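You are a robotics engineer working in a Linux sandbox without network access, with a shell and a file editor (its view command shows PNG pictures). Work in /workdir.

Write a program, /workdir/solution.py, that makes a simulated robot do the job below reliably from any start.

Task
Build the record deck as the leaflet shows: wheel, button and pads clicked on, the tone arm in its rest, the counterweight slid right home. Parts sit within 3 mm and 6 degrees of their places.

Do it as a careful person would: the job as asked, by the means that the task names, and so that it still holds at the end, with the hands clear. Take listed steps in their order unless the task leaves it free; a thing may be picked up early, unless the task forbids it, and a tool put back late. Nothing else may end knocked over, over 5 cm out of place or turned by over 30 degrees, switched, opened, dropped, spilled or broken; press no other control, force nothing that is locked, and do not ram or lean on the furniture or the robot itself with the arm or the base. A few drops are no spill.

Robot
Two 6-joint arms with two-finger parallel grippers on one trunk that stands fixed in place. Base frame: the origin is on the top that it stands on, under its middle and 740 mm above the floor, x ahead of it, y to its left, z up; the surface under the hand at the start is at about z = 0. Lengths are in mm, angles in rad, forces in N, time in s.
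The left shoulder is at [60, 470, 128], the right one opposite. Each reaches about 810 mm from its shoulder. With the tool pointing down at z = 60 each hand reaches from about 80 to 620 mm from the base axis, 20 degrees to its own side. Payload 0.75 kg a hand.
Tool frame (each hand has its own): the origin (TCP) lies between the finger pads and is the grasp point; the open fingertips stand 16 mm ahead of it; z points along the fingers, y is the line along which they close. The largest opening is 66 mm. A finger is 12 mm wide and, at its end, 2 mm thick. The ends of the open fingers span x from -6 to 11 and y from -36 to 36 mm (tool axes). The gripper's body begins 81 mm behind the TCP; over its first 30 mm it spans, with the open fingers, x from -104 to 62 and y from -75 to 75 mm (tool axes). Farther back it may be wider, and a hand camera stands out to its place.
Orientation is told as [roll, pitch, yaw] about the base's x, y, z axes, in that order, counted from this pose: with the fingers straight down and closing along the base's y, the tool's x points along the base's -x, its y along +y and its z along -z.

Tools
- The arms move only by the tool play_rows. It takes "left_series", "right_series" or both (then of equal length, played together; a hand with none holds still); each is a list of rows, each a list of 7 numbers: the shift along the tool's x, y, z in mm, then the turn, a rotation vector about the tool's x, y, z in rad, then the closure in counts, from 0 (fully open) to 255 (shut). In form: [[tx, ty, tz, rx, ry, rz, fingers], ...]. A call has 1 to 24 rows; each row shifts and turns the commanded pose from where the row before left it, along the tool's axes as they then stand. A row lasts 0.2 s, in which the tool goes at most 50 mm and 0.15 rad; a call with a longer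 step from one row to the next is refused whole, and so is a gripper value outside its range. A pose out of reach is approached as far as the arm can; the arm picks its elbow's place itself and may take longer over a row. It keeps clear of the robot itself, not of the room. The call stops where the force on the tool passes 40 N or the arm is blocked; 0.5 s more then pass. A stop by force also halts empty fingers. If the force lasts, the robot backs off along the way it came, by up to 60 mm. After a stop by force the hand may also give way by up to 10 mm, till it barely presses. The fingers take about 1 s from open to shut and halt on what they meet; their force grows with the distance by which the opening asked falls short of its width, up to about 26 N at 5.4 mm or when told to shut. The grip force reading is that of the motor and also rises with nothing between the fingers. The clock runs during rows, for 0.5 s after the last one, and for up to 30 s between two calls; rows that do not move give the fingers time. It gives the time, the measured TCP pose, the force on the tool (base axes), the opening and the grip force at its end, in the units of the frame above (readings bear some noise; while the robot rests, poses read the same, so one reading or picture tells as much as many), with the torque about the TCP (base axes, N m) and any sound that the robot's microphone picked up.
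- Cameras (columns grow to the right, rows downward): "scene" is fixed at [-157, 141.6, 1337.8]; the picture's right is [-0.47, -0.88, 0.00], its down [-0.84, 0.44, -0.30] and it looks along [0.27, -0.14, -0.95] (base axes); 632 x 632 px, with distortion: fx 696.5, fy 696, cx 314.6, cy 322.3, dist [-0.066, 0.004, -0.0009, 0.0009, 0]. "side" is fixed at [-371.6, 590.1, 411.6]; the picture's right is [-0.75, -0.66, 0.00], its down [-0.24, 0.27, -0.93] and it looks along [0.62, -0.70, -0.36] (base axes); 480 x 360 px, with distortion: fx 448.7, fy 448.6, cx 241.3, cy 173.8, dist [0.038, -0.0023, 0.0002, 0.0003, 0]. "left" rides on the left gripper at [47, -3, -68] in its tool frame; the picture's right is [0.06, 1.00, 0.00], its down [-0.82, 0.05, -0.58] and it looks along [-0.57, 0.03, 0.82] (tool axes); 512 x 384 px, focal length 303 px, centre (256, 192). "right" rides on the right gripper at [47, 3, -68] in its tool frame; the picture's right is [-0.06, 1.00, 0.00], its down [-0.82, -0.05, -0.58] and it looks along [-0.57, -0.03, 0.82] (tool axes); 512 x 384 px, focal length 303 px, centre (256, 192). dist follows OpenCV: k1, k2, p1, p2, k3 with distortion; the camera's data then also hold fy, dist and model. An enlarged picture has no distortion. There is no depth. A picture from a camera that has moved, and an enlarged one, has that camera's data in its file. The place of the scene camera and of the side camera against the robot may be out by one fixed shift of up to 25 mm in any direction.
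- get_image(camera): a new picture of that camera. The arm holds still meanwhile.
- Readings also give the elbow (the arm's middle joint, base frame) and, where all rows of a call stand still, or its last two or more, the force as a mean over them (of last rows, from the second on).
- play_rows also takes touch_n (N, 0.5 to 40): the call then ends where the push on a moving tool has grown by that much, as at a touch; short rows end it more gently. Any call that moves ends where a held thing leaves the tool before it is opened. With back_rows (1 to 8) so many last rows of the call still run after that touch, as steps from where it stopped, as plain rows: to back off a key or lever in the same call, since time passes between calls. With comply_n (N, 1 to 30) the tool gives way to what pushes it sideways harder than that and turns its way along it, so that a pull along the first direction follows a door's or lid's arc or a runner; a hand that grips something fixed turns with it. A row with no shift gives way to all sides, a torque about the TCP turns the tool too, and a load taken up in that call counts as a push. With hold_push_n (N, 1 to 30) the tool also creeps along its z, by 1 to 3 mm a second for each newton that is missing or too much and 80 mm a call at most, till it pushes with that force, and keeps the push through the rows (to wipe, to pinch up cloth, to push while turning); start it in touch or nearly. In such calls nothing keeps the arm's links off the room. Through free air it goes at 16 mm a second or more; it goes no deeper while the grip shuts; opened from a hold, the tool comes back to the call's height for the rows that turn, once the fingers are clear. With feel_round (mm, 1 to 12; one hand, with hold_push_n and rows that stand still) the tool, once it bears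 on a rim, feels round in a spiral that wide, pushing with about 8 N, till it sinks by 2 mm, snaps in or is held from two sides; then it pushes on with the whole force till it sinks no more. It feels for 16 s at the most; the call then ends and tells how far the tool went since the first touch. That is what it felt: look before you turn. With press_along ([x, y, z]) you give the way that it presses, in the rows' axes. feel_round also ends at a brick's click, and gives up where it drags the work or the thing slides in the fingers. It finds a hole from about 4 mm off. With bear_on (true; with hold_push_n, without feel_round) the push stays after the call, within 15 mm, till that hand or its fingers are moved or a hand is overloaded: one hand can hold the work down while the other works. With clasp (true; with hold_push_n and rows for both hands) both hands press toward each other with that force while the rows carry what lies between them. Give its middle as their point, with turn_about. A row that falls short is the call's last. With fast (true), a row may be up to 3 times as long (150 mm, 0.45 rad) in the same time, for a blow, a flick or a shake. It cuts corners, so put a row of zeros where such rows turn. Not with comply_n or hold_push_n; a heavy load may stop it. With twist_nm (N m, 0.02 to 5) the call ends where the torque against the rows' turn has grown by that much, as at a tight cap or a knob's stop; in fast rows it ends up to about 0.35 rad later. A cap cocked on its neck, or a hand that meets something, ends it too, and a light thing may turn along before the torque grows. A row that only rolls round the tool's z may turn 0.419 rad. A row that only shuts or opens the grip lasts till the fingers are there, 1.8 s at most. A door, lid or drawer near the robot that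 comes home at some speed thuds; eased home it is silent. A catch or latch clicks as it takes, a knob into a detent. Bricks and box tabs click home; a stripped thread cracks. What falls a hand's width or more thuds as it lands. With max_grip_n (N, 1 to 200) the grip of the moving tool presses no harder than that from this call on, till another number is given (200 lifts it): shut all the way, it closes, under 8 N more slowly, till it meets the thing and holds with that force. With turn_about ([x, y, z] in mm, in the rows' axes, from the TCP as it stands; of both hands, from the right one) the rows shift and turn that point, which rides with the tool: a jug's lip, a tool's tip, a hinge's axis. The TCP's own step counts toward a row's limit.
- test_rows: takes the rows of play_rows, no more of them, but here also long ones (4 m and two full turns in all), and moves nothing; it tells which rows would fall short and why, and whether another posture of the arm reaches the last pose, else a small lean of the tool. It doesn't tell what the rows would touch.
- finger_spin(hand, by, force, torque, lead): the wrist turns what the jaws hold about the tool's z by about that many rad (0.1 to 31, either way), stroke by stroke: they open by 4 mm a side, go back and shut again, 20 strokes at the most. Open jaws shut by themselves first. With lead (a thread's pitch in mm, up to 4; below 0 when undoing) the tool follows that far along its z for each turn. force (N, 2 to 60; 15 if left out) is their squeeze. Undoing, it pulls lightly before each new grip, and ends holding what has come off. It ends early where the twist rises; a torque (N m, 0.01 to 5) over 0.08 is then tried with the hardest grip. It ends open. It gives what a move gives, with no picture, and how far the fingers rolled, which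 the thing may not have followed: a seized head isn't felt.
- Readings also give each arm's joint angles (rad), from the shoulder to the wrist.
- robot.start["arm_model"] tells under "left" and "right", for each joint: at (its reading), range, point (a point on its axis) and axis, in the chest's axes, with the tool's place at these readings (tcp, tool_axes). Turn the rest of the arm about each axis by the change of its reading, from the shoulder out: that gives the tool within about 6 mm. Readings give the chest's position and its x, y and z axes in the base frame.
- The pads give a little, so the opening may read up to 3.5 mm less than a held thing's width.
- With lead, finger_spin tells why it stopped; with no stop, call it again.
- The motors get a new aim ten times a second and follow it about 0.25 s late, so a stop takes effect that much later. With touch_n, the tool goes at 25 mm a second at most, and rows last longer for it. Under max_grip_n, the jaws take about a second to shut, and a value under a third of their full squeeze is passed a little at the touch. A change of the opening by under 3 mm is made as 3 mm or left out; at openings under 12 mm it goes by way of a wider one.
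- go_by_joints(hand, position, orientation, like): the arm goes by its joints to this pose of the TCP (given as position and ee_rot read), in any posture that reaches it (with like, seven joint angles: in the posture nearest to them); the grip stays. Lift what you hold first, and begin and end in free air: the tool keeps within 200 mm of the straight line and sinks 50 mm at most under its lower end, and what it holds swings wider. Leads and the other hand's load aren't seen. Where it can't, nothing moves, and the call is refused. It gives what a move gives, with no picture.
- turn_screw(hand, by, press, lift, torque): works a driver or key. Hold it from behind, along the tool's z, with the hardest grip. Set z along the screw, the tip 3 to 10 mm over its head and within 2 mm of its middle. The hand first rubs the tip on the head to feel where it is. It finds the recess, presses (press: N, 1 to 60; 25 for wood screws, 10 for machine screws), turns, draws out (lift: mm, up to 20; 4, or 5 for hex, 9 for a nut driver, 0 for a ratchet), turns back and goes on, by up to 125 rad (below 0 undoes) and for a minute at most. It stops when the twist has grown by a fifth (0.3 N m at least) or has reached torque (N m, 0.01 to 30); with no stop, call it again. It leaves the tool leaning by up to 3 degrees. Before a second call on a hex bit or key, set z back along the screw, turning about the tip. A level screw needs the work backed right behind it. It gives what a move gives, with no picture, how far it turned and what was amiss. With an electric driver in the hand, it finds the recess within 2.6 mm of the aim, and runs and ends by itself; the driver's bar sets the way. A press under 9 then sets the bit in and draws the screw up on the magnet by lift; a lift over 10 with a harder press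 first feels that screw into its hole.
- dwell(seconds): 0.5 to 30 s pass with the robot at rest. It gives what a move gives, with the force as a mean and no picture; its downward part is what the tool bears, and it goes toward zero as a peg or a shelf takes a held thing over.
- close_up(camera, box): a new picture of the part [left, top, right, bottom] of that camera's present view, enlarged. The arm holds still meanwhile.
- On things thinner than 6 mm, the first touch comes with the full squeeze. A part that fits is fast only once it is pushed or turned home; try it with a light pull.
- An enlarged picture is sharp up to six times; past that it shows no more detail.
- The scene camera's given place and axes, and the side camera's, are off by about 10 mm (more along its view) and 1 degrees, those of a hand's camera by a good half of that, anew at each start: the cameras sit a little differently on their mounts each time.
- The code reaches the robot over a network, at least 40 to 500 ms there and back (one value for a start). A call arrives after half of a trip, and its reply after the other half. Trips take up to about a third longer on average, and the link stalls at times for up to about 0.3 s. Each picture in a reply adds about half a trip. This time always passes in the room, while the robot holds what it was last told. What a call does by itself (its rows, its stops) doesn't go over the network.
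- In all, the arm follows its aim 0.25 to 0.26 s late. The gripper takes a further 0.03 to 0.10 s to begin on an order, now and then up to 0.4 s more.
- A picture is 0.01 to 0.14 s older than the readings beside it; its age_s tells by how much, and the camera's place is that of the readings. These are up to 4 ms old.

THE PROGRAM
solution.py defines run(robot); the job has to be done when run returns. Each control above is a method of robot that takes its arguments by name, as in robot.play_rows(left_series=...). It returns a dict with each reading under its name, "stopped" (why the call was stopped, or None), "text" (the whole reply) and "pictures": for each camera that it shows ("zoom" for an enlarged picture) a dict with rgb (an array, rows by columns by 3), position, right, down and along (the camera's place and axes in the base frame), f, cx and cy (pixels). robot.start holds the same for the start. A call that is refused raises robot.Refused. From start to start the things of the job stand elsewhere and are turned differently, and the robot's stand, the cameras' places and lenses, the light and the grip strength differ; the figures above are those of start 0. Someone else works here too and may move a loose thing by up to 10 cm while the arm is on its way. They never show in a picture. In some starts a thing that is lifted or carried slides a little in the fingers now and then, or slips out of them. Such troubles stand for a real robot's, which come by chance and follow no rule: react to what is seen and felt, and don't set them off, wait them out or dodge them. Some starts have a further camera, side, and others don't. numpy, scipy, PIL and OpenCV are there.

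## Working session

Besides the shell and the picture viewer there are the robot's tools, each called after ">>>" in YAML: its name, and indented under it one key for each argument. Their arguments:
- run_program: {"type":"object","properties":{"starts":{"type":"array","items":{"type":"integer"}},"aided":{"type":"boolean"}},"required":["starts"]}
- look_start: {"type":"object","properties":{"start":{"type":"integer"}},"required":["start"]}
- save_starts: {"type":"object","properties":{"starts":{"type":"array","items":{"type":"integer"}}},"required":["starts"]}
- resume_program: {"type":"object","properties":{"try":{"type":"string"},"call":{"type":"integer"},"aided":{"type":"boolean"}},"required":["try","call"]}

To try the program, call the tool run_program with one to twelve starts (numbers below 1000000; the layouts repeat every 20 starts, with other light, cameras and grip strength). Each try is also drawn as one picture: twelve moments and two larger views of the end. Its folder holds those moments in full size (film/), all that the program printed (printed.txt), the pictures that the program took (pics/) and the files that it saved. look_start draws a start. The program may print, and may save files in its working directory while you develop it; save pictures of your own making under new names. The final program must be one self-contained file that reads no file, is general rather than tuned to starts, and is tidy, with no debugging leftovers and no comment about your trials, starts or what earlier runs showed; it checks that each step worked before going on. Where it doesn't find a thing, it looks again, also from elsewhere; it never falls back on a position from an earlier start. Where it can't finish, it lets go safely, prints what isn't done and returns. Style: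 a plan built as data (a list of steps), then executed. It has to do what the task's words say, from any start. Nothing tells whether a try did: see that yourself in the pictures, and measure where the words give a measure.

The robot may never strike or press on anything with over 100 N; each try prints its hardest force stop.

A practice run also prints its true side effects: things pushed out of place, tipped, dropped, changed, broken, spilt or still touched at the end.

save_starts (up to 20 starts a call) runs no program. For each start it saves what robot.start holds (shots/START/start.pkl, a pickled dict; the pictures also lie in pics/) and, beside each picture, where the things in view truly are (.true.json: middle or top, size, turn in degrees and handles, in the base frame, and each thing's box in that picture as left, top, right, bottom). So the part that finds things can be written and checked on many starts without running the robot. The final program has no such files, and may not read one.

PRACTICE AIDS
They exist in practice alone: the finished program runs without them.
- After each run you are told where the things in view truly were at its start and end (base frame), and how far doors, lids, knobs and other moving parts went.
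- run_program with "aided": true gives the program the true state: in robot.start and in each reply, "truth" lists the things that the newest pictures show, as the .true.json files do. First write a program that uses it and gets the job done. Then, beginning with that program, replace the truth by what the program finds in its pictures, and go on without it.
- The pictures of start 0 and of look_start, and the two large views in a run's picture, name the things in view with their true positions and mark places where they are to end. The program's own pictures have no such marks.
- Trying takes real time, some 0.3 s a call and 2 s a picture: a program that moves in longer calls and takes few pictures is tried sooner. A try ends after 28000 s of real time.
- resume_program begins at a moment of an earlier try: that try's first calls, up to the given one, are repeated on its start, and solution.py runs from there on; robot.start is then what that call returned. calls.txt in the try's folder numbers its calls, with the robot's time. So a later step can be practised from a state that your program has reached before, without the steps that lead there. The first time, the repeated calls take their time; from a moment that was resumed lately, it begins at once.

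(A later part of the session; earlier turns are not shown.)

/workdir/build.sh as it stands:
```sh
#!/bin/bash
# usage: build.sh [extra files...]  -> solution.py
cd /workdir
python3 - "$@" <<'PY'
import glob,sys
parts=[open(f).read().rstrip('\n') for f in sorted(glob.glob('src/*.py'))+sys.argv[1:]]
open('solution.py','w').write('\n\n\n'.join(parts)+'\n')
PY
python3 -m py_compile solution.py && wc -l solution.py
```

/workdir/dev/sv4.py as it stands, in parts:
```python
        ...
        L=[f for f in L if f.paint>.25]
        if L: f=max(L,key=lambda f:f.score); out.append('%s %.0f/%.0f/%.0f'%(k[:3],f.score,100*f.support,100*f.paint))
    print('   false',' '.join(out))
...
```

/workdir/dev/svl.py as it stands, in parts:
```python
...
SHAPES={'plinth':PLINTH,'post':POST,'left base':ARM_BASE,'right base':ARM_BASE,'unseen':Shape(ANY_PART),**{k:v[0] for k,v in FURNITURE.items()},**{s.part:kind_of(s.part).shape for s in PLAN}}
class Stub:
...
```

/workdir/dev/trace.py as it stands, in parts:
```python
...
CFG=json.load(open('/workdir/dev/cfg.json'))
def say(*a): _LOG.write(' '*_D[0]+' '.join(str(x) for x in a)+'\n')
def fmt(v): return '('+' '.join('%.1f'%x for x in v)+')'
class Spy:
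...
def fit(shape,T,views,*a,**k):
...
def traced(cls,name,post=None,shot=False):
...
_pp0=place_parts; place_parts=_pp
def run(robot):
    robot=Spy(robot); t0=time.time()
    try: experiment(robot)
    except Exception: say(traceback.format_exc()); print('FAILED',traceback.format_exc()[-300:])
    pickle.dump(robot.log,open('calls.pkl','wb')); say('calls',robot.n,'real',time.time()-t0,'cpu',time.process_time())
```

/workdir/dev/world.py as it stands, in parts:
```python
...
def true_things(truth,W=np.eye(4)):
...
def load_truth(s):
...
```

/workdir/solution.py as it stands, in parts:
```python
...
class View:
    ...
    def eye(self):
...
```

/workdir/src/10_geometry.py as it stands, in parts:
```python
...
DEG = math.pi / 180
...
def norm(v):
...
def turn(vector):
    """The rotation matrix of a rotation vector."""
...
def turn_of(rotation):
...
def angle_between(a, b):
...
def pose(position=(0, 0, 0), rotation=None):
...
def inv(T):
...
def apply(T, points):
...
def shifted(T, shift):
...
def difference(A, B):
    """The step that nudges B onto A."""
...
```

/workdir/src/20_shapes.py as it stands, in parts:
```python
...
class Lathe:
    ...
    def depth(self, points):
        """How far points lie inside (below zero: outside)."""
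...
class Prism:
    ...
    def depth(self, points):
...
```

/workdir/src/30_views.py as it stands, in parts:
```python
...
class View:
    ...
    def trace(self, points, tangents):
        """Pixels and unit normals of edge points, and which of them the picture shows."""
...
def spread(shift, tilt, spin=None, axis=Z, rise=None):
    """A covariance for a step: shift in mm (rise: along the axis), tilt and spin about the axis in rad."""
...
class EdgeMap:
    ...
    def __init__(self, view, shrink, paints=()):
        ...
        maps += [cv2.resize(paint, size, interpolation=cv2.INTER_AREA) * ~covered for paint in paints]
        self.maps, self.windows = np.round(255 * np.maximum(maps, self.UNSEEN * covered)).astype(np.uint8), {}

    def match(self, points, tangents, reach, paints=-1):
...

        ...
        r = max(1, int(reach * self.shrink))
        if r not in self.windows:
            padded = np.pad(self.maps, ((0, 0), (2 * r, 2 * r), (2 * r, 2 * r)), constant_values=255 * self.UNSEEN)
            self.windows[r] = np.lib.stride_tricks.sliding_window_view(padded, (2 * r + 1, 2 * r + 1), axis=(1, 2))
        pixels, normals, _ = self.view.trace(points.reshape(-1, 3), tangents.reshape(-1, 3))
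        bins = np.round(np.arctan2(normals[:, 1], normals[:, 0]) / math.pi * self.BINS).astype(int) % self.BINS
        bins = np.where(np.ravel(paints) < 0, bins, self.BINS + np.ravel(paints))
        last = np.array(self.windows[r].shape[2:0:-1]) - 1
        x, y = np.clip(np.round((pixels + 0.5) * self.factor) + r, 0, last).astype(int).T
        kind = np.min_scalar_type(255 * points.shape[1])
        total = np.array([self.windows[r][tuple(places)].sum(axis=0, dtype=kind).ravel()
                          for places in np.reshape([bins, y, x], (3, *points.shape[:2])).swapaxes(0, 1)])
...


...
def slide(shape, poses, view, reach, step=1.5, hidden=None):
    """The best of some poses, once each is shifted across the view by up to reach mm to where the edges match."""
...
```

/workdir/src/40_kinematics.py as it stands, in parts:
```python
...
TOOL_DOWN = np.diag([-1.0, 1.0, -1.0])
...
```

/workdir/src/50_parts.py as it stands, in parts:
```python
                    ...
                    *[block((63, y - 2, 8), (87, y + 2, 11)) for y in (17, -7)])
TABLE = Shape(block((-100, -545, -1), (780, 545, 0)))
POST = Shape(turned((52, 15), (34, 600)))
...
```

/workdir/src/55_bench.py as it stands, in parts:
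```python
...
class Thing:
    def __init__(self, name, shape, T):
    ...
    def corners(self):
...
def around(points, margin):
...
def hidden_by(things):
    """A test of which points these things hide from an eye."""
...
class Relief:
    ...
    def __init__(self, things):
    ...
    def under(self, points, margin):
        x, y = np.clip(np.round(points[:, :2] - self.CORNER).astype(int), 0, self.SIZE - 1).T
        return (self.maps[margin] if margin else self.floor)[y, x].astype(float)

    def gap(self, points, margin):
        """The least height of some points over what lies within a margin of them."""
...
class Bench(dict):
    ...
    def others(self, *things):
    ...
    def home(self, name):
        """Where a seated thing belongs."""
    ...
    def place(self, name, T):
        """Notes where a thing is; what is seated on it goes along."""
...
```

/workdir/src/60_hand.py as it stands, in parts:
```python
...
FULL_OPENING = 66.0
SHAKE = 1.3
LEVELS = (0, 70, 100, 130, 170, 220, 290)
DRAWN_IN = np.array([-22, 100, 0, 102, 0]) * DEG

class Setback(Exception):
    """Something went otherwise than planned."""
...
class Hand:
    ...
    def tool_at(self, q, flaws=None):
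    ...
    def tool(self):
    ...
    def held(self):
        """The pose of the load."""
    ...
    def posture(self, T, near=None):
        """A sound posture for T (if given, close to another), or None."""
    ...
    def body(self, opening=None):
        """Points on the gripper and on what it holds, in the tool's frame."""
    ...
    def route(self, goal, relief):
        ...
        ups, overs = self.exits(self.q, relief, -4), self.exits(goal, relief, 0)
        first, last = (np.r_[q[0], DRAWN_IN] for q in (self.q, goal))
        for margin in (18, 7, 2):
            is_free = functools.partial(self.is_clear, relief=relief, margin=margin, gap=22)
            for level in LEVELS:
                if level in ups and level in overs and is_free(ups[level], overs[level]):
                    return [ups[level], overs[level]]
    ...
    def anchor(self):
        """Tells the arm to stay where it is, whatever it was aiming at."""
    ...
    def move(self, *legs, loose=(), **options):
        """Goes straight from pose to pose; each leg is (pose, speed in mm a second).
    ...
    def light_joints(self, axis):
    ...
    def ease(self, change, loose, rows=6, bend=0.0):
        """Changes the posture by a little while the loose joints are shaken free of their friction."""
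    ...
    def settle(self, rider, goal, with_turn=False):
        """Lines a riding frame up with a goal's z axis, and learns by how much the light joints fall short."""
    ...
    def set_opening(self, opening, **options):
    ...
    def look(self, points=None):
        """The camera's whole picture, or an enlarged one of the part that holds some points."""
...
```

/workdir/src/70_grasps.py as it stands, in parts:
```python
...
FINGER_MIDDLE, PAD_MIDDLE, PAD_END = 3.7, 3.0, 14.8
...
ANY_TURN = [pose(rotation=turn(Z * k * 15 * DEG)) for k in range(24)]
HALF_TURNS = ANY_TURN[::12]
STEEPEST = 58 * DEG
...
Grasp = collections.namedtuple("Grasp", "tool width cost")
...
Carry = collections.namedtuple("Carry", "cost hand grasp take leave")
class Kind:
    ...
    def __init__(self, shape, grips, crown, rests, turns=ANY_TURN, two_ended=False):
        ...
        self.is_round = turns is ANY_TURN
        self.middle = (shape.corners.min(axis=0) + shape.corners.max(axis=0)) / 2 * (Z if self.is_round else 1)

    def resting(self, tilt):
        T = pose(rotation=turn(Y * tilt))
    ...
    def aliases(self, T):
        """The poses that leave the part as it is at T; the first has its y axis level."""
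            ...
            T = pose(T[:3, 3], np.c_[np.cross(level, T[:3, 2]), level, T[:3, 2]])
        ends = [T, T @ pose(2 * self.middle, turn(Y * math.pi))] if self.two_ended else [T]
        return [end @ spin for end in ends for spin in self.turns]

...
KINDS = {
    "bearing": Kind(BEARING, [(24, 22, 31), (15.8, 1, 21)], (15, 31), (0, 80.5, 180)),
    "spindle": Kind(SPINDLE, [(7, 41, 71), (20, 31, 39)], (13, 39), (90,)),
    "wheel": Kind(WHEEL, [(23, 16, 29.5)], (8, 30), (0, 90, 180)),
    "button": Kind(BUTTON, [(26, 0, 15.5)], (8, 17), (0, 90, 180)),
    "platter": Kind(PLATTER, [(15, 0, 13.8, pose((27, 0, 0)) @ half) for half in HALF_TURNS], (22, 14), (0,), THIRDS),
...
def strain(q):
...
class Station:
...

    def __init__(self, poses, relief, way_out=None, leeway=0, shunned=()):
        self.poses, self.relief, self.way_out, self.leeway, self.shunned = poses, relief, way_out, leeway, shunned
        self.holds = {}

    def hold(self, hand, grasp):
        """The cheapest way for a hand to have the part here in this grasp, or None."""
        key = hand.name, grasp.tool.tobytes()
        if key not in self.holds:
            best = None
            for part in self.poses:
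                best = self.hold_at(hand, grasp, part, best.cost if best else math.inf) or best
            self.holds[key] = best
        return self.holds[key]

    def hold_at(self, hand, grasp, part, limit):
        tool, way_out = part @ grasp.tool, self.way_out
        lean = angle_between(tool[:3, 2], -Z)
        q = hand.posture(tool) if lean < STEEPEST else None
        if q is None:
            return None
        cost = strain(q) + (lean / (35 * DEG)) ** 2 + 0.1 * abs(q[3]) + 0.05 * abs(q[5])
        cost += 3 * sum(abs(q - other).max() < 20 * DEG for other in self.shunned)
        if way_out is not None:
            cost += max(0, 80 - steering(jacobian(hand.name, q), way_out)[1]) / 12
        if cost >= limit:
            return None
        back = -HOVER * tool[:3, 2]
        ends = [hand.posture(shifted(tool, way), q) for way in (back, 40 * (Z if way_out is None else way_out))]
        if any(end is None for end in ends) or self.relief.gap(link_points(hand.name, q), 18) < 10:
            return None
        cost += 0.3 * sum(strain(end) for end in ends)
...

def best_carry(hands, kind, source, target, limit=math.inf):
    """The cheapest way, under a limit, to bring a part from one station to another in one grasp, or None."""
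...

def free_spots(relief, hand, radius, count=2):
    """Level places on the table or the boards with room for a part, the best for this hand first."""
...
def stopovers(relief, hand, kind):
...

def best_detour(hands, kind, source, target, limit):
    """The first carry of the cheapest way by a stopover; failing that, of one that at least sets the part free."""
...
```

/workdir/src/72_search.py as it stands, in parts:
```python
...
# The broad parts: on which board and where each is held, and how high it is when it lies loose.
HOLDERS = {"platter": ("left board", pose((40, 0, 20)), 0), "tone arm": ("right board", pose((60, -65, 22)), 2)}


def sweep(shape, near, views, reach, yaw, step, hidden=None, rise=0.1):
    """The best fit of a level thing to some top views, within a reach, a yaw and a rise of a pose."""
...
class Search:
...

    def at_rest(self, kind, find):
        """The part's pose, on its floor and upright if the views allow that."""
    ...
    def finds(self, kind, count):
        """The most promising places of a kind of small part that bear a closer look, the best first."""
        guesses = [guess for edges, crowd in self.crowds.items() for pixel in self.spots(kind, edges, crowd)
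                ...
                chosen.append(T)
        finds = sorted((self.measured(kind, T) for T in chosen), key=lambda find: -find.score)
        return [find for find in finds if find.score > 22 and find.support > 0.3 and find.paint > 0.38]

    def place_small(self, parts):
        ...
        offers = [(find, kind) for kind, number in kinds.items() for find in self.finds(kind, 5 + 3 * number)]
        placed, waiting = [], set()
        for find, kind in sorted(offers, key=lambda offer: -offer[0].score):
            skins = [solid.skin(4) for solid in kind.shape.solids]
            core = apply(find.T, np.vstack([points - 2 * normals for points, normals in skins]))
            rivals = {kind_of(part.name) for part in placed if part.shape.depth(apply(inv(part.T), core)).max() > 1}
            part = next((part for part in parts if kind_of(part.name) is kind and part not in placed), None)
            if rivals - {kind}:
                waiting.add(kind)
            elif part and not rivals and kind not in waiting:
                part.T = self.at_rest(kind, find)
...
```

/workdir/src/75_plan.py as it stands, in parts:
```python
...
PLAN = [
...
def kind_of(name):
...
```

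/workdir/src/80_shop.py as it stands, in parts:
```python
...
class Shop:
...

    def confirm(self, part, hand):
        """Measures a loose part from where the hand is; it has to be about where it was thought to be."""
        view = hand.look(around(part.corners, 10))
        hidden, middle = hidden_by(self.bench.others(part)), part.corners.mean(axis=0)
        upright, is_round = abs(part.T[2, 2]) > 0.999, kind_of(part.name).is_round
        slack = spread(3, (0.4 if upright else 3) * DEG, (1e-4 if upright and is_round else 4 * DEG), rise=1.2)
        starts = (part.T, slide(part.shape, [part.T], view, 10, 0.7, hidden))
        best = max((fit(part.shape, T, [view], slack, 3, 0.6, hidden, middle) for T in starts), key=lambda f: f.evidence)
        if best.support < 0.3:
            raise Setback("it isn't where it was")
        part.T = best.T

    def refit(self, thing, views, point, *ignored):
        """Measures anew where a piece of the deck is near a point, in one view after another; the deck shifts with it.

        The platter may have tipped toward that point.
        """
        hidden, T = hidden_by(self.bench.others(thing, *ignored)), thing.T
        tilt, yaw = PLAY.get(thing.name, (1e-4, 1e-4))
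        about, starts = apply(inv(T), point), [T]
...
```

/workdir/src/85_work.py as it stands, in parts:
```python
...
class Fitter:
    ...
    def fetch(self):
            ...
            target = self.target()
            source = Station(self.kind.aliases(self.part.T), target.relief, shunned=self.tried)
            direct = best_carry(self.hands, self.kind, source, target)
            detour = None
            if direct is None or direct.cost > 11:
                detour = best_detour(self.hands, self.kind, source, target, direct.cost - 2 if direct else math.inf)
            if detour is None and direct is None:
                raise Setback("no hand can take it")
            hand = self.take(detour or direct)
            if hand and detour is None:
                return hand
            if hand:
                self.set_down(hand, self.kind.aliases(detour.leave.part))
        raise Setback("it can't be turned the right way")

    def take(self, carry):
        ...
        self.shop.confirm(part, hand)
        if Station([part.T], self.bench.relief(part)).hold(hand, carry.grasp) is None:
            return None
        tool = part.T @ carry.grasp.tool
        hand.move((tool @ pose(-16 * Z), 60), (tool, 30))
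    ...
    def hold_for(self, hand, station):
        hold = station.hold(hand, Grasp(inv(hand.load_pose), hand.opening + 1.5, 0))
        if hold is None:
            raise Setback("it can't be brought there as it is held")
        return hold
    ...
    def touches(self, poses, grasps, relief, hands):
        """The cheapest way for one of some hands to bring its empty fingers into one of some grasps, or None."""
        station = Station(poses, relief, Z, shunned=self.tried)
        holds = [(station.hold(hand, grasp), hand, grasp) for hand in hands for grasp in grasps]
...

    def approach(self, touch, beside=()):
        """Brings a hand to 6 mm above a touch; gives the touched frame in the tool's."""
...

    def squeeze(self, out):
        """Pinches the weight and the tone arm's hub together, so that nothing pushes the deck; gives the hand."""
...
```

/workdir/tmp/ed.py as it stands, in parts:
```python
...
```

```bash
cd /workdir && cp -r src src_bak_ctx9 && cat > tmp/e.py <<'E'
exec(open('/workdir/tmp/ed.py').read())
# ---- kinds
sub('src/70_grasps.py','''        self.middle = (shape.corners.min(axis=0) + shape.corners.max(axis=0)) / 2 * (Z if self.is_round else 1)
''','''        self.middle = (shape.corners.min(axis=0) + shape.corners.max(axis=0)) / 2 * (Z if self.is_round else 1)
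        self.flip = pose(2 * self.middle, turn(Y * math.pi))
''')
sub('src/70_grasps.py','''        ends = [T, T @ pose(2 * self.middle, turn(Y * math.pi))] if self.two_ended else [T]
''','''        ends = [T, T @ self.flip] if self.two_ended else [T]
''')
# ---- search
sub('src/72_search.py','''    def at_rest(self, kind, find):''','''    def righted(self, kind, find):
        """A find, turned the right way up if it is upside down and fits nearly as well so."""
        if find.T[2, 2] > -0.9:
            return find
        return max(find, self.measured(kind, find.T @ kind.flip), key=lambda f: f.score * (1 if f.T[2, 2] > 0 else 0.6))

    def at_rest(self, kind, find):''')
sub('src/72_search.py','''        finds = sorted((self.measured(kind, T) for T in chosen), key=lambda find: -find.score)
        return [find for find in finds if find.score > 22 and find.support > 0.3 and find.paint > 0.38]
''','''        least, finds = FAINTEST.get(kind, 46), [self.righted(kind, self.measured(kind, T)) for T in chosen]
        return [find for find in finds if find.score > least and find.support > 0.3 and find.paint > 0.38]
''')
sub('src/72_search.py','''        """The most promising places of a kind of small part that bear a closer look, the best first."""''','''        """Those of the most promising places of a kind of small part that bear a closer look."""''')
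sub('src/72_search.py','''HOLDERS = {"platter": ("left board", pose((40, 0, 20)), 0), "tone arm": ("right board", pose((60, -65, 22)), 2)}
''','''HOLDERS = {"platter": ("left board", pose((40, 0, 20)), 0), "tone arm": ("right board", pose((60, -65, 22)), 2)}
# The least score for a part that is harder to see than the others.
FAINTEST = {KINDS["spindle"]: 22}
''')
sub('src/72_search.py','''            rivals = {kind_of(part.name) for part in placed if part.shape.depth(apply(inv(part.T), core)).max() > 1}
            part = next((part for part in parts if kind_of(part.name) is kind and part not in placed), None)
            if rivals - {kind}:
                waiting.add(kind)
''','''            rivals = [part for part in known + placed if part.shape.depth(apply(inv(part.T), core)).max() > 1]
            part = next((part for part in parts if kind_of(part.name) is kind and part not in placed), None)
            if any(rival in placed and kind_of(rival.name) is not kind for rival in rivals):
                waiting.add(kind)
''')
sub('src/72_search.py','''        placed, waiting = [], set()
''','''        known = [thing for thing in self.things if any(thing.name == step.part for step in PLAN)]
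        placed, waiting = [], set()
''')
# ---- confirm
between('src/80_shop.py','    def confirm(self, part, hand):','    def refit(self','''    def confirm(self, part, hand):
        """Measures a loose part from where the hand is; it has to be about where it was thought to be, either way round."""
        view, kind = hand.look(around(part.corners, 10)), kind_of(part.name)
        hidden, middle = hidden_by(self.bench.others(part)), part.corners.mean(axis=0)
        upright = abs(part.T[2, 2]) > 0.999
        slack = spread(3, (0.4 if upright else 3) * DEG, (1e-4 if upright and kind.is_round else 4 * DEG), rise=1.2)

        def settled(T):
            starts = (T, slide(part.shape, [T], view, 10, 0.7, hidden))
            return max((fit(part.shape, start, [view], slack, 3, 0.6, hidden, middle) for start in starts),
                       key=lambda f: f.evidence)

        rated = [(10, settled(part.T))] + ([(0, settled(part.T @ kind.flip))] if kind.is_round else [])
        best = max(rated, key=lambda r: r[0] + r[1].evidence)[1]
        if best.support < 0.35:
            raise Setback("it isn't where it was")
        part.T = best.T

''')
# ---- routes
sub('src/60_hand.py','''        first, last = (np.r_[q[0], DRAWN_IN] for q in (self.q, goal))
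''','''        first, last = (np.r_[q[0], DRAWN_IN] for q in (self.q, goal))
        is_far = norm(self.tool_at(goal)[:2, 3] - self.tool[:2, 3]) > 100
''')
sub('src/60_hand.py','''            for level in LEVELS:
                if level in ups''','''            for level in sorted(LEVELS, key=lambda level: is_far and level < OVER_PARTS):
                if level in ups''')
sub('src/60_hand.py','''LEVELS = (0, 70, 100, 130, 170, 220, 290)
''','''OVER_PARTS = 100
LEVELS = (0, 70, OVER_PARTS, 130, 170, 220, 290)
''')
# ---- work
sub('src/85_work.py','''        if Station([part.T], self.bench.relief(part)).hold(hand, carry.grasp) is None:
            return None
''','''        if (angle_between(part.T[:3, 2], carry.take.part[:3, 2]) > 20 * DEG
                or Station([part.T], self.bench.relief(part)).hold(hand, carry.grasp) is None):
            return None
''')
between('src/85_work.py','    def squeeze(self, out):',None,'''    def pinch(self, middle, width, *pinched):
        """Closes the fingers along a frame's y axis, their tips at its origin, and opens them again; gives the hand."""
        grasps = [Grasp(pose(rotation=turn(Y * lean) @ TOOL_DOWN) @ pose((-FINGER_MIDDLE, 0, -PAD_END)), width, abs(lean))
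                  for lean in PRESS_LEANS]
        touch = self.touches([middle @ half for half in HALF_TURNS], grasps, self.bench.relief(*pinched), self.hands)
        rider, hand = self.approach(touch), touch.hand
        hand.move((touch.take.part @ inv(rider), 25))
        hand.settle(rider, touch.take.part)
        hand.set_opening(0)
        return hand

    def squeeze(self, out):
        """Pinches the weight and the tone arm's hub together, so that nothing pushes the deck; gives the hand."""
        width = min(FULL_OPENING - 9, 34 + 1.5 * out)
        middle = self.receiver.T @ pose((6 + max(out / 4, out + 17 - width / 2), 0, 13.3), turn(Z * math.pi / 2))
        hand = self.pinch(middle, width, self.part, self.receiver)
        hand.ease(np.zeros(6), hand.light_joints(Z))
        self.let_go(hand, width + 9)
        return hand

    def true_up(self, hand):
        """Turns the platter back to its place by pinching this pad, while it is seen to be off."""
        for _ in range(4):
            yaw = turn_of(inv(self.bench.home("platter")) @ self.receiver.T)[2]
            if abs(yaw) < 1.5 * DEG:
                return
            stroke = float(np.clip(yaw, -12 * DEG, 12 * DEG))
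            level = self.bench.home("platter") @ pose(rotation=turn(Z * (yaw - stroke)))
            width = 24 + 2 * abs(stroke) * norm(self.step.seat[:2, 3])
            self.let_go(self.pinch(level @ self.step.seat @ pose(4 * Z), width, self.part), width + 9)
            self.bench.place("platter", level)
            hand = self.shop.face(self.mouth[:3, 3])
            self.refit(hand, hand.look())

    def secure(self, hand):
        """Presses the part till it is seen to be home and, if it has to, has clicked."""
        for presses in range(4):
            self.clicked |= any(either.heard_click for either in self.hands)
            out = self.standing_out(hand)
            if out is None:
                hand = self.shop.face(self.mouth[:3, 3], 150)
                out = self.standing_out(hand)
            if out is None:
                self.is_on = False
                raise Setback("it isn't on its seat")
            if out < (2.2 if presses or self.clicked else 1.0) and (self.clicked or not self.step.clicks or presses > 1):
                self.part.T, self.bench.seated[self.step.part] = self.seat, self.step
                return
            if presses == 3:
                raise Setback("it doesn't go home")
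            if self.tips:
                hand = self.press_braced(out)
            else:
                hand = self.press(out, self.crown_touch(self.hands)) if self.kind.crown else self.squeeze(out)

    def back_off(self):
        """Draws the hands back after a setback; gives the one that still has the part, or None."""
        keeper = None
        for hand in self.hands:
            hand.anchor()
            if hand.load:
                hand.set_opening(0)
                self.part.T = hand.held
            if hand.load and hand.opening < 3:
                fall = 0 if self.is_on else self.bench.relief(self.part).gap(self.part.corners, 0)
                hand.load, self.part.T = None, shifted(self.part.T, -fall * Z)
            if hand.load and not self.is_on:
                way = self.seat[:3, 2] if norm(hand.held[:3, 3] - self.mouth[:3, 3]) < 12 else Z
                hand.move((shifted(hand.tool, 20 * way), 20), loose=hand.light_joints(way))
                keeper = hand
            elif hand.load or self.bench.relief().gap(apply(hand.tool, hand.body()), 18) < 20:
                self.let_go(hand, hand.opening + 10 * (hand.closure == 255 and hand.opening > 3))
        return keeper

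    def put_aside(self, hand):
        """Sets the part down on a free spot, in a way in which it rests or else as it is held."""
        relief = self.bench.relief(self.part)
        try:
            self.set_down(hand, [A for T in stopovers(relief, hand, self.kind) for A in self.kind.aliases(T)])
        except Setback:
            if hand.load is None:
                raise
            attitudes = [spin @ pose(rotation=hand.held[:3, :3]) for spin in ANY_TURN]
            self.set_down(hand, [shifted(T, spot - apply(T, self.kind.middle) * (1, 1, 0) - apply(T, self.part.shape.corners)[:, 2].min() * Z)
                                 for spot in free_spots(relief, hand, 30) for T in attitudes])

    def recover(self, persist):
        """Gets ready for a new attempt, with the part as it is if asked to persist; gives the hand to go on with."""
        hand = self.back_off()
        if hand:
            with contextlib.suppress(Setback):
                self.inspect(hand)
                if persist:
                    return hand
            return self.put_aside(hand)
        if not self.is_on:
            Survey(self.shop).locate(self.part)
            miss = difference(inv(self.seat) @ self.kind.aliases(self.part.T)[0], np.eye(4))
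            self.is_on = persist and norm(miss[:2]) < 2.5 and -4 < miss[2] < self.step.depth
        return self.shop.face(self.mouth[:3, 3]) if self.is_on else None

    def attempt(self, work, attempts=7):
        """Does some work, which is given a hand, anew after each setback."""
        for count in range(attempts):
            try:
                return work(self.recover(persist=count % 2 == 1) if count else None)
            except (Setback, self.shop.robot.Refused) as why:
                print(f"{self.step.part}: {why}")
        with contextlib.suppress(Setback):
            hand = self.back_off()
            if hand:
                self.put_aside(hand)
        raise Setback(f"the {self.step.part} can't be put in its place")

    def fit_part(self, hand):
        if not self.is_on:
            self.bench.seated.pop(self.step.part, None)
            hand = hand or self.fetch()
            for either in self.hands:
                either.heard_click = self.clicked = False
            self.insert(hand)
        self.secure(hand)

    def review(self, hand):
        """Looks once more whether the part is in its place, and puts that right if it isn't."""
        hand = hand or (self.shop.face(self.mouth[:3, 3]) if self.is_on else None)
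        self.fit_part(hand)
        if self.tips:
            self.true_up(hand)
''')
sub('src/85_work.py','''    def true_up(self, hand):''','''    def true_up(self):''')
sub('src/85_work.py','''        hand = hand or (self.shop.face(self.mouth[:3, 3]) if self.is_on else None)
        self.fit_part(hand)
        if self.tips:
            self.true_up(hand)
''','''        self.fit_part(hand or (self.shop.face(self.mouth[:3, 3]) if self.is_on else None))
        if self.tips:
            self.true_up()
''')
open('src/90_run.py','w').write('''# ---------------------------------------------------------------- the job

# These carry other parts, which hide them and show whether they are in place.
CARRIERS = ("bearing", "spindle", "pillar")


def run(robot):
    shop = Shop(robot)
    try:
        survey = Survey(shop)
        survey.overview()
        shop.calibrate()
        survey.take_stock()
        fitters = [Fitter(shop, step) for step in PLAN]
        for fitter in fitters:
            fitter.attempt(fitter.fit_part)
        for fitter in fitters:
            if fitter.step.part not in CARRIERS:
                fitter.attempt(fitter.review)
        print("The deck is built.")
    except (Setback, robot.Refused) as why:
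        undone = [step.part for step in PLAN if step.part not in shop.bench.seated]
        print(f"Stopped, as {why}. Not in place: {', '.join(undone) or 'nothing that is known'}.")
    for hand in shop.hands:
        with contextlib.suppress(Setback, robot.Refused):
            shop.park(hand)
''')
# ---- trace
sub('dev/trace.py','''def run(robot):
    robot=Spy(robot); t0=time.time()
''','''_run=run
def experiment(robot): _run(robot)
_print=print
def print(*a): say('PRINT',*a); _print(*a)
_att=Fitter.attempt
def _att2(s,work,attempts=7): say('==',s.step.part,work.__name__,'clock',_R[0].clock,'cpu %.0f'%time.process_time()); return _att(s,work,CFG.get('attempts',attempts))
Fitter.attempt=_att2
traced(Fitter,'true_up'); traced(Fitter,'pinch'); traced(Fitter,'back_off'); traced(Survey,'locate',lambda s,r,p:fmt(p.corners.mean(0))); traced(Fitter,'put_aside')
def run(robot):
    robot=Spy(robot); t0=time.time()
''')
sub('dev/trace.py','''say('calls',robot.n,'real',time.time()-t0,'cpu',time.process_time())''','''import resource; say('calls',robot.n,'real',time.time()-t0,'cpu',time.process_time(),'MB',resource.getrusage(resource.RUSAGE_SELF).ru_maxrss//1024)''')
sub('dev/trace.py','''    pickle.dump(robot.log,open('calls.pkl','wb')); ''','''    pickle.dump(robot.log,open('calls.pkl','wb')); ''')
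E
python3 tmp/e.py; ./build.sh dev/trace.py; python3 dev/sv4.py runs/037_start43 runs/037_start48 2>&1 | tail & python3 dev/sv4.py runs/037_start44 runs/037_start59 2>&1 | tail; wait
```

```text
2439 solution.py
037_start44 miss [] 40s err {} tilt {'bearing': 80, 'spindle': 91, 'wheel': 90}
   true  whe 239/58/84 pil 225/52/67 pad 183/63/88 res 161/54/75 bea 134/46/81 pad 126/64/92 pad 120/62/91 wei 83/63/62 spi 61/46/64 but 59/41/92
   false spi 11/38/63 whe -20/14/34 but 18/33/59 res 10/31/47 pil -7/22/63
037_start59 miss [] 47s err {} tilt {'bearing': 80, 'spindle': 90, 'wheel': 90, 'weight': 90}
   true  pad 232/71/92 pad 219/68/93 whe 206/53/81 pil 181/58/53 but 175/50/82 bea 160/49/79 pad 156/62/92 res 136/53/69 wei 96/61/74 spi 30/33/64
   false spi -12/15/32 but 9/34/43 res 33/53/86 pil -18/19/51
645.55859375 MB
037_start43 miss [] 45s err {} tilt {'wheel': 99, 'pillar': 35, 'weight': 91}
   true  pil 262/65/96 pad 241/65/83 pad 213/72/84 pad 196/60/91 res 170/57/64 bea 158/68/95 whe 135/63/89 but 123/49/80 spi 107/68/60 wei 132/67/65
   false spi 5/31/65 whe -2/24/42 but -20/16/50 res 18/29/56 pil -47/12/56
037_start48 miss [] 78s err {} tilt {'spindle': 38, 'wheel': 89, 'pillar': 96, 'weight': 90}
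   true  whe 164/70/87 pad 158/59/90 pad 147/59/88 wei 140/55/77 pil 128/80/85 bea 125/67/92 but 117/54/78 pad 116/50/91 res 193/55/60 spi 58/40/46
   false bea 17/43/93 spi 7/32/51 whe 4/27/41 but 4/32/40 pad 0/0/100 res -4/22/33 pil 4/28/93 wei 57/71/96
650.8359375 MB
```

```bash
cd /workdir && cat > tmp/e.py <<'E'
exec(open('/workdir/tmp/ed.py').read())
sub('src/30_views.py','''        self.maps, self.windows = np.round(255 * np.maximum(maps, self.UNSEEN * covered)).astype(np.uint8), {}
''','''        self.maps = np.round(255 * np.maximum(maps, self.UNSEEN * covered)).astype(np.uint8)
''')
sub('src/30_views.py','''        if r not in self.windows:
            padded = np.pad(self.maps, ((0, 0), (2 * r, 2 * r), (2 * r, 2 * r)), constant_values=255 * self.UNSEEN)
            self.windows[r] = np.lib.stride_tricks.sliding_window_view(padded, (2 * r + 1, 2 * r + 1), axis=(1, 2))
''','''        padded = np.pad(self.maps, ((0, 0), (2 * r, 2 * r), (2 * r, 2 * r)), constant_values=255 * self.UNSEEN)
        windows = np.lib.stride_tricks.sliding_window_view(padded, (2 * r + 1, 2 * r + 1), axis=(1, 2))
''')
sub('src/30_views.py','np.array(self.windows[r].shape[2:0:-1])','np.array(windows.shape[2:0:-1])')
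sub('src/30_views.py','self.windows[r][tuple(places)]','windows[tuple(places)]')
sub('dev/sv4.py',"out.append('%s %.0f/%.0f/%.0f'%(k[:3],f.score,100*f.support,100*f.paint))","out.append('%s %.0f/%.0f/%.0f'%(k[:3],f.score,100*f.support,100*f.paint)+(str(f.T[:3,3].round()) if f.score>30 else ''))")
E
python3 tmp/e.py; python3 dev/sv4.py runs/037_start48 2>&1 | tail &
cat > dev/plan2.py <<'E'
# planner on detected benches
__name__='x'; exec(open('/workdir/dev/svl.py').read())
def load(s):
    D=pickle.load(open('tmp/bench%s.pkl'%s,'rb')); st=dict(D['start']); st['pictures']=pickle.load(open('/workdir/shots/0/start.pkl','rb'))['pictures']
    shop=Shop(Stub(st))
    for h,f,m in zip(shop.hands,D['flaws'],D['mounts']): h.flaws,h.told_mount=f,m
    for k,T in D['after'].items(): shop.bench.add(k,SHAPES[k],T)
    return shop
def plan(shop,only=None):
    out=[]
    for st in PLAN:
        f=Fitter(shop,st); t=f.part; k=f.kind
        for it in range(4 if not only or st.part in only else 0):
            t0=time.time(); tg=f.target(); so=Station(k.aliases(t.T),tg.relief); c=best_carry(shop.hands,k,so,tg)
            d=best_detour(shop.hands,k,so,tg,c.cost-2 if c else math.inf) if c is None or c.cost>11 else None
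            c=d or c
            out.append(st.part[:5]+('*' if d else '')+(' NONE' if c is None else ' %s%.0f(%.0f,%.0f) l%.0f'%(c.hand.name[0],c.cost,c.take.cost,c.leave.cost,angle_between(c.grasp.tool[:3,2],-Z)/DEG)+(' s%d'%c.leave.short if c.leave.short else ''))+(' %.0fs'%(time.time()-t0) if time.time()-t0>8 else ''))
            if not d: break
            t.T=d.leave.part; out[-1]+=' at %s tilt %.0f'%(t.T[:3,3].round(),angle_between(t.T[:3,2],Z)/DEG)
        t.T=f.seat; shop.bench.seated[st.part]=st
    return '|'.join(out)
if sys.argv[0].endswith('plan2.py'):
    for s in sys.argv[1:]: print(s,plan(load(s)),flush=True)
E
timeout 500 python3 dev/plan2.py 41 43 44; wait
```

```text
037_start48 miss [] 70s err {} tilt {'spindle': 38, 'wheel': 89, 'pillar': 96, 'weight': 90}
   true  whe 164/70/87 pad 158/59/90 pad 147/59/88 wei 140/55/77 pil 128/80/85 bea 125/67/92 but 117/54/78 pad 116/50/91 res 193/55/60 spi 58/40/46
   false bea 17/43/93 spi 7/32/51 whe 4/27/41 but 4/32/40 pad 0/0/100 res -4/22/33 pil 4/28/93 wei 57/71/96[ 682. -512.    9.]
419.37890625 MB
41 beari* r9(4,0) l90 150s at [ 119. -131.    8.] tilt 81|beari l9(1,3) l42 s4|spind r4(0,0) l24|wheel r9(2,2) l42|butto r5(0,0) l0|platt l4(0,0) l0|pad 1 l7(0,1) l0|pad 2 l7(0,1) l0|pad 3 l7(0,0) l0|rest r3(0,0) l0|pilla r7(2,2) l42|tone  r4(0,0) l0|weigh r8(1,2) l120
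43 beari r6(0,1) l0 s2|spind r3(0,0) l0|wheel* r6(0,0) l90 110s at [ 408. -455.   11.] tilt 90|wheel r8(1,2) l50|butto r5(1,0) l0|platt l4(0,0) l0|pad 1 l8(0,1) l12|pad 2 l8(0,0) l12|pad 3 l7(0,0) l0|rest r3(0,0) l0|pilla r4(0,0) l24|tone  r4(0,0) l0|weigh r12(4,2) l60 150s
```

```bash
cd /workdir && sed -i 's/TABLE = Shape(block((-100, -545, -1), (780, 545, 0)))/TABLE = Shape(block((-100, -545, -1), (650, 545, 0)))/' src/50_parts.py && cat > tmp/p3.py <<'E'
exec(open('/workdir/dev/plan2.py').read())
import cProfile,pstats
shop=load(sys.argv[1])
t0=time.time()
for k,K in KINDS.items(): print(k,len(K.grasps),'%.1f'%(time.time()-t0),end='; ')
cProfile.run("print(plan(shop,sys.argv[2:]))",'tmp/prof'); pstats.Stats('tmp/prof').sort_stats('cumtime').print_stats(22)
E
python3 tmp/p3.py 43 wheel 2>&1 | cut -c1-170 | head -40
```

```text
bearing 556 0.9; spindle 632 2.0; wheel 491 2.7; button 529 3.3; platter 87 4.4; pad 396 4.9; rest 527 6.3; pillar 398 7.2; tone arm 142 7.6; weight 434 8.1; wheel* r6(0,
Thu Dec 31 18:44:14 2026    tmp/prof

         101692883 function calls (101692880 primitive calls) in 139.153 seconds

   Ordered by: cumulative time
   List reduced from 225 to 22 due to restriction <22>

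   ncalls  tottime  percall  cumtime  percall filename:lineno(function)
        1    0.000    0.000  139.165  139.165 {built-in method builtins.exec}
        1    0.001    0.001  139.165  139.165 <string>:1(<module>)
        1    0.001    0.001  139.164  139.164 <string>:9(plan)
      100    0.117    0.001  138.839    1.388 /workdir/src/70_grasps.py:151(best_carry)
    95078    0.819    0.000  138.722    0.001 /workdir/src/70_grasps.py:105(hold)
  1300152    6.131    0.000  137.841    0.000 /workdir/src/70_grasps.py:115(hold_at)
        1    0.011    0.011  133.794  133.794 /workdir/src/70_grasps.py:190(best_detour)
   499518    1.622    0.000   42.681    0.000 /workdir/src/60_hand.py:63(posture)
   499518    2.198    0.000   36.059    0.000 /workdir/src/60_hand.py:55(postures)
   464222    1.411    0.000   34.222    0.000 /workdir/src/55_bench.py:58(gap)
   467729   18.912    0.000   31.815    0.000 /workdir/src/55_bench.py:54(under)
   263166    0.169    0.000   31.365    0.000 /workdir/src/55_bench.py:62(room)
  1300155    3.529    0.000   28.875    0.000 /workdir/src/10_geometry.py:25(angle_between)
   499518    7.752    0.000   21.167    0.000 /workdir/src/40_kinematics.py:32(postures)
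  2600414    6.723    0.000   19.421    0.000 /workdir/src/10_geometry.py:7(unit)
   102551    1.311    0.000   15.524    0.000 /workdir/src/55_bench.py:107(link_points)
  1861334    1.150    0.000   12.812    0.000 /workdir/src/10_geometry.py:16(turn)
  1861334   11.272    0.000   11.272    0.000 {Rodrigues}
```

```bash
cd /workdir && cat > tmp/e.py <<'E'
exec(open('/workdir/tmp/ed.py').read())
between('src/70_grasps.py','    def __init__(self, poses, relief, way_out=None','        if q is None:\n            return None\n        cost = strain','''    def __init__(self, poses, relief, way_out=None, leeway=0, shunned=()):
        self.poses, self.relief, self.way_out, self.leeway, self.shunned = np.array(poses), relief, way_out, leeway, shunned

    def offers(self, hands, grasps):
        """The carries that some hands can begin here in some grasps, the cheapest first."""
        holds = ((hand, grasp, self.hold(hand, grasp)) for grasp in grasps for hand in hands)
        return sorted((Carry(grasp.cost + hold.cost, hand, grasp, hold, None) for hand, grasp, hold in holds if hold),
                      key=lambda offer: offer.cost)

    def best_of(self, offers, limit=math.inf):
        """The cheapest of some carries that can end here, under a limit, or None."""
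        best = None
        for offer in offers:
            leave = offer.cost < limit and self.hold(offer.hand, offer.grasp, limit - offer.cost)
            if leave:
                limit = offer.cost + leave.cost
                best = offer._replace(cost=limit, leave=leave)
        return best

    def hold(self, hand, grasp, limit=math.inf):
        """The cheapest way, under a limit, for a hand to have the part here in this grasp, or None."""
        best, leans = None, np.arccos(np.clip(-self.poses[:, 2, :3] @ grasp.tool[:3, 2], -1, 1))
        for part, lean in zip(self.poses[leans < STEEPEST], leans[leans < STEEPEST]):
            best = self.hold_at(hand, grasp, part, (lean / (35 * DEG)) ** 2, best.cost if best else limit) or best
        return best

    def hold_at(self, hand, grasp, part, cost, limit):
        tool, way_out = part @ grasp.tool, self.way_out
        q = hand.posture(tool) if cost < limit else None
''')
sub('src/70_grasps.py','''        cost = strain(q) + (lean / (35 * DEG)) ** 2 + 0.1''','''        cost += strain(q) + 0.1''')
between('src/70_grasps.py','def best_carry(','def free_spots','')
between('src/70_grasps.py','def best_detour(',None,'''def next_carry(hands, kind, source, target):
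    """The cheapest carry toward a target, or None, and whether it gets there; if not, it ends at a stopover.

    Where no stopover is known to lead on, any will do that sets the part free.
    """
    takes = source.offers(hands, kind.grasps)
    direct = target.best_of(takes)
    if not takes or (direct and direct.cost < 11):
        return direct, True
    best, limit, leaves = None, direct.cost - 2 if direct else math.inf, target.offers(hands, kind.grasps)
    stops = [kind.aliases(T) for hand in hands for T in stopovers(source.relief, hand, kind)]
    for poses in stops:
        onward = Station(poses, source.relief).best_of(leaves, limit - takes[0].cost)
        first = onward and Station(poses, source.relief, Z, 4).best_of(takes, limit - onward.cost)
        if first:
            best, limit = first, first.cost + onward.cost
    if best is None and direct is None and stops:
        best = Station(np.concatenate(stops), source.relief, Z, 4).best_of(takes[:20])
    return best or direct, best is None
''')
between('src/85_work.py','            source = Station(self.kind.aliases','        raise Setback("it can\'t be turned','''            source = Station(self.kind.aliases(self.part.T), target.relief, shunned=self.tried)
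            carry, is_direct = next_carry(self.hands, self.kind, source, target)
            if carry is None:
                raise Setback("no hand can take it")
            hand = self.take(carry)
            if hand and is_direct:
                return hand
            if hand:
                self.set_down(hand, self.kind.aliases(carry.leave.part))
''')
between('src/85_work.py','        station = Station(poses, relief, Z, shunned=self.tried)','    def approach(','''        return next(iter(Station(poses, relief, Z, shunned=self.tried).offers(hands, grasps)), None)

''')
sub('src/85_work.py','''        hold = station.hold(hand, Grasp(inv(hand.load_pose), hand.opening + 1.5, 0))
''','''        hold = len(station.poses) and station.hold(hand, Grasp(inv(hand.load_pose), hand.opening + 1.5, 0))
''')
sub('src/85_work.py','''        if hold is None:
            raise Setback("it can't be brought''','''        if not hold:
            raise Setback("it can't be brought''')
sub('src/55_bench.py','''        x, y = np.clip(np.round(points[:, :2] - self.CORNER).astype(int), 0, self.SIZE - 1).T
        return (self.maps[margin] if margin else self.floor)[y, x].astype(float)
''','''        x, y = (points[:, :2] - self.CORNER + 0.5).astype(int).T
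        return (self.maps[margin] if margin else self.floor).take(y * self.SIZE[0] + x, mode="clip").astype(float)
''')
between('dev/plan2.py','            t0=time.time(); tg=f.target()','            out.append(','''            t0=time.time(); tg=f.target(); so=Station(k.aliases(t.T),tg.relief); c,direct=next_carry(shop.hands,k,so,tg); d=None if direct else c
''')
open('dev/plan2.py','a').write('''
def loadtrue(s):
    shop=Shop(Stub(pickle.load(open('shots/%d/start.pkl'%s,'rb'))))
    for k,t in true_things(load_truth(s)).items(): shop.bench.add(k,SHAPES[k],t.T)
    return shop
''')
E
python3 tmp/e.py; sed -i 's/^if sys.argv\[0\].endswith.*$//; s/^    for s in sys.argv\[1:\]: print(s,plan.*$//' dev/plan2.py; cat >> dev/plan2.py <<'E'
if sys.argv[0].endswith('plan2.py'):
    for s in map(int,sys.argv[1:]): t0=time.time(); print(s,plan(load(s) if s>=20 else loadtrue(s)),'%.0fs'%(time.time()-t0),flush=True)
E
timeout 550 python3 dev/plan2.py 41 43 44 45 & timeout 550 python3 dev/plan2.py 48 51 55 59; wait
```

```text
41 beari* r9(4,0) l90 at [ 119. -131.    8.] tilt 81|beari l9(1,3) l42 s4|spind r4(0,0) l24|wheel r9(2,2) l42|butto r5(0,0) l0|platt l4(0,0) l0|pad 1 l7(0,1) l0|pad 2 l7(0,1) l0|pad 3 l7(0,0) l0|rest r3(0,0) l0|pilla r7(2,2) l42|tone  r4(0,0) l0|weigh r8(1,2) l120 34s
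48 beari r6(0,1) l0 s2|spind r4(0,0) l24|wheel r11(2,3) l50|butto r5(0,0) l12|platt l4(0,0) l0|pad 1 l8(0,1) l0|pad 2 l8(0,1) l12|pad 3 l7(0,0) l0|rest r3(0,0) l0|pilla* r5(0,0) l90 at [ 407. -449.   15.] tilt 95|pilla r8(3,2) l42|tone  r4(0,0) l0|weigh r8(1,2) l60 39s
43 beari r6(0,1) l0 s2|spind r3(0,0) l0|wheel* r6(0,0) l90 at [ 408. -455.   11.] tilt 90|wheel r8(1,2) l50|butto r5(1,0) l0|platt l4(0,0) l0|pad 1 l8(0,1) l12|pad 2 l8(0,0) l12|pad 3 l7(0,0) l0|rest r3(0,0) l0|pilla r4(0,0) l24|tone  r4(0,0) l0|weigh r12(4,2) l60 30s
51 beari r6(0,1) l0 s2|spind r3(0,0) l0|wheel r11(3,2) l50|butto r5(0,0) l0|platt l4(0,0) l0|pad 1 l8(0,1) l12|pad 2 l8(0,0) l12|pad 3 l9(1,0) l12|rest r3(0,0) l0|pilla* r6(1,0) l90 at [ 456. -462.   15.] tilt 95|pilla r8(2,2) l42|tone  r4(0,0) l0|weigh r8(1,2) l60 25s
55 beari r7(0,1) l0 s2|spind r3(0,0) l12|wheel r9(2,2) l42|butto r5(0,1) l12|platt l3(0,0) l0|pad 1 l8(0,1) l24|pad 2 l8(0,0) l12|pad 3 l7(0,0) l0|rest r3(0,0) l0|pilla r4(0,0) l12|tone  r4(0,0) l0|weigh r8(1,2) l60 19s
44 beari* r5(0,0) l90 at [ 121. -129.    8.] tilt 81|beari r9(1,3) l42 s4|spind* r5(0,0) l90 15s at [ 407. -449.   10.] tilt 90|spind r8(1,2) l50|wheel r10(2,2) l50|butto r4(0,0) l0|platt l4(0,0) l0|pad 1 l7(0,1) l12|pad 2 l8(0,1) l12|pad 3 l7(0,0) l0|rest r3(0,0) l0|pilla r3(0,0) l0|tone  r4(0,0) l0|weigh r16(7,5) l42 42s
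59 beari* r7(2,0) l90 at [ 431. -469.    8.] tilt 81|beari r9(1,3) l42 s4|spind* r6(1,0) l105 14s at [ 394. -498.   10.] tilt 90|spind r8(1,2) l50|wheel* r6(0,0) l90 at [ 115. -137.   11.] tilt 90|wheel l9(1,2) l50|butto r4(0,0) l0|platt l4(0,0) l0|pad 1 l7(0,0) l0|pad 2 l7(0,0) l0|pad 3 l7(0,0) l0|rest r3(0,0) l0|pilla r3(0,0) l0|tone  r4(0,0) l0|weigh r8(1,2) l120 43s
45 beari r8(1,1) l24 s4|spind* r6(1,0) l105 14s at [ 394. -462.   10.] tilt 90|spind r8(1,2) l50|wheel r9(2,2) l42|butto* r8(1,3) l146 13s at [ 119. -130.   13.] tilt 90|butto l8(1,2) l50|platt l4(0,0) l0|pad 1 l7(0,0) l0|pad 2 l7(0,0) l0|pad 3 l7(0,0) l0|rest r3(0,0) l0|pilla r3(0,0) l0|tone  r4(0,0) l0|weigh r19(7,3) l130 50s
```

```bash
cd /workdir && df -h . | tail -1; du -sh runs; echo '{"pkl":1,"attempts":5}' > dev/cfg.json; (timeout 550 python3 dev/plan2.py 2 6 7 9 10 12 13 | cut -c1-420 & timeout 550 python3 dev/plan2.py 0 14 16 17 18 | cut -c1-420; wait); ./build.sh dev/trace.py
```

```text
/dev/vda        252G  4.1G   78G   5% /
2.5G	runs
0 beari r6(0,1) l0 s2|spind r3(0,0) l12|wheel r10(2,2) l50|butto r4(0,0) l0|platt l4(0,0) l0|pad 1 l9(1,1) l24|pad 2 l8(0,0) l12|pad 3 l7(0,0) l0|rest r3(0,0) l0|pilla r3(0,0) l0|tone  r4(0,0) l0|weigh r10(1,3) l105 28s
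14 beari r8(1,1) l24 s4|spind r4(0,0) l24|wheel r9(2,2) l42|butto r5(0,0) l0|platt l4(0,0) l0|pad 1 l7(0,1) l0|pad 2 l7(0,1) l0|pad 3 l7(0,0) l0|rest r3(0,0) l0|pilla r3(0,0) l0|tone  r4(0,0) l0|weigh r8(1,2) l120 18s
16 beari r6(0,1) l0 s2|spind r3(0,0) l12|wheel r10(3,2) l50|butto r4(0,0) l0|platt l3(0,0) l0|pad 1 l8(0,0) l12|pad 2 l8(0,0) l12|pad 3 l7(0,0) l0|rest r3(0,0) l0|pilla r3(0,0) l0|tone  r4(0,0) l0|weigh r9(0,3) l75 19s
17 beari r6(0,1) l0 s2|spind r3(0,0) l12|wheel r8(1,2) l50|butto r4(0,0) l0|platt l3(0,0) l0|pad 1 l8(0,0) l12|pad 2 l8(0,0) l12|pad 3 l7(0,0) l0|rest r3(0,0) l0|pilla r3(0,0) l0|tone  r4(0,0) l0|weigh r8(1,2) l60 18s
18 beari* r8(2,3) l130 s2 10s at [ 425. -478.    8.] tilt 81|beari r9(1,3) l50 s2|spind r3(0,0) l12|wheel r9(2,2) l50|butto r5(0,0) l12|platt l4(0,0) l0|pad 1 l8(0,0) l12|pad 2 l8(0,0) l12|pad 3 l7(0,0) l0|rest r3(0,0) l0|pilla r3(0,0) l0|tone  r4(0,0) l0|weigh r9(3,2) l60 27s
2 beari r8(1,1) l24 s4|spind r4(0,0) l24|wheel* r6(1,0) l105 8s at [157. 110.  11.] tilt 90|wheel l8(1,2) l50|butto r5(0,0) l0|platt l4(0,0) l0|pad 1 l7(0,1) l0|pad 2 l7(0,1) l0|pad 3 l7(0,0) l0|rest r3(0,0) l0|pilla r3(0,0) l0|tone  r6(2,0) l0|weigh r8(1,2) l120 35s
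6 beari r8(1,1) l24 s4|spind r4(0,0) l24|wheel r10(2,4) l50|butto r5(0,0) l0|platt l4(0,0) l0|pad 1 l7(0,1) l0|pad 2 l7(0,1) l0|pad 3 l9(2,0) l12|rest r4(0,0) l0|pilla r3(0,0) l0|tone  r5(1,0) l0|weigh r8(1,2) l120 18s
7 beari r8(1,1) l24 s4|spind r4(0,0) l24|wheel* r6(0,0) l105 at [157. 110.  11.] tilt 90|wheel l8(1,2) l50|butto r4(0,0) l0|platt l4(0,0) l0|pad 1 l7(0,1) l0|pad 2 l7(0,1) l0|pad 3 l7(0,0) l0|rest r3(0,0) l0|pilla r3(0,0) l0|tone  r4(0,0) l0|weigh r8(1,2) l120 26s
9 beari r7(0,2) l12 s6|spind r3(0,0) l12|wheel r10(3,3) l50|butto r4(0,0) l0|platt l4(0,0) l0|pad 1 l8(0,1) l12|pad 2 l8(0,1) l12|pad 3 l17(6,2) l42|rest r3(0,0) l0|pilla r3(0,0) l0|tone  r4(0,0) l0|weigh r8(1,3) l120 21s
10 beari r8(1,1) l24 s4|spind r4(1,0) l24|wheel r9(2,4) l50|butto r4(0,0) l0|platt l4(0,0) l0|pad 1 l7(0,1) l0|pad 2 l7(0,1) l0|pad 3 l7(0,0) l0|rest r3(0,0) l0|pilla r3(0,0) l0|tone  r4(0,0) l0|weigh r8(1,2) l120 18s
12 beari NONE|spind r3(0,0) l12|wheel* r5(1,0) l105 at [ 405. -480.   11.] tilt 90|wheel r8(1,2) l50|butto r5(0,0) l0|platt l4(0,0) l0|pad 1 l8(0,0) l12|pad 2 l8(0,0) l12|pad 3 l7(0,0) l0|rest r3(0,0) l0|pilla r3(0,0) l0|tone  r4(0,0) l0|weigh r7(1,2) l60 24s
13 beari r7(0,2) l12 s6|spind r4(0,0) l12|wheel r9(1,3) l50|butto r4(0,0) l0|platt l4(0,0) l0|pad 1 l7(0,0) l0|pad 2 l7(0,0) l0|pad 3 l7(0,0) l0|rest r3(0,0) l0|pilla r3(0,0) l0|tone  r4(0,0) l0|weigh r9(0,3) l75 17s
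2437 solution.py
```

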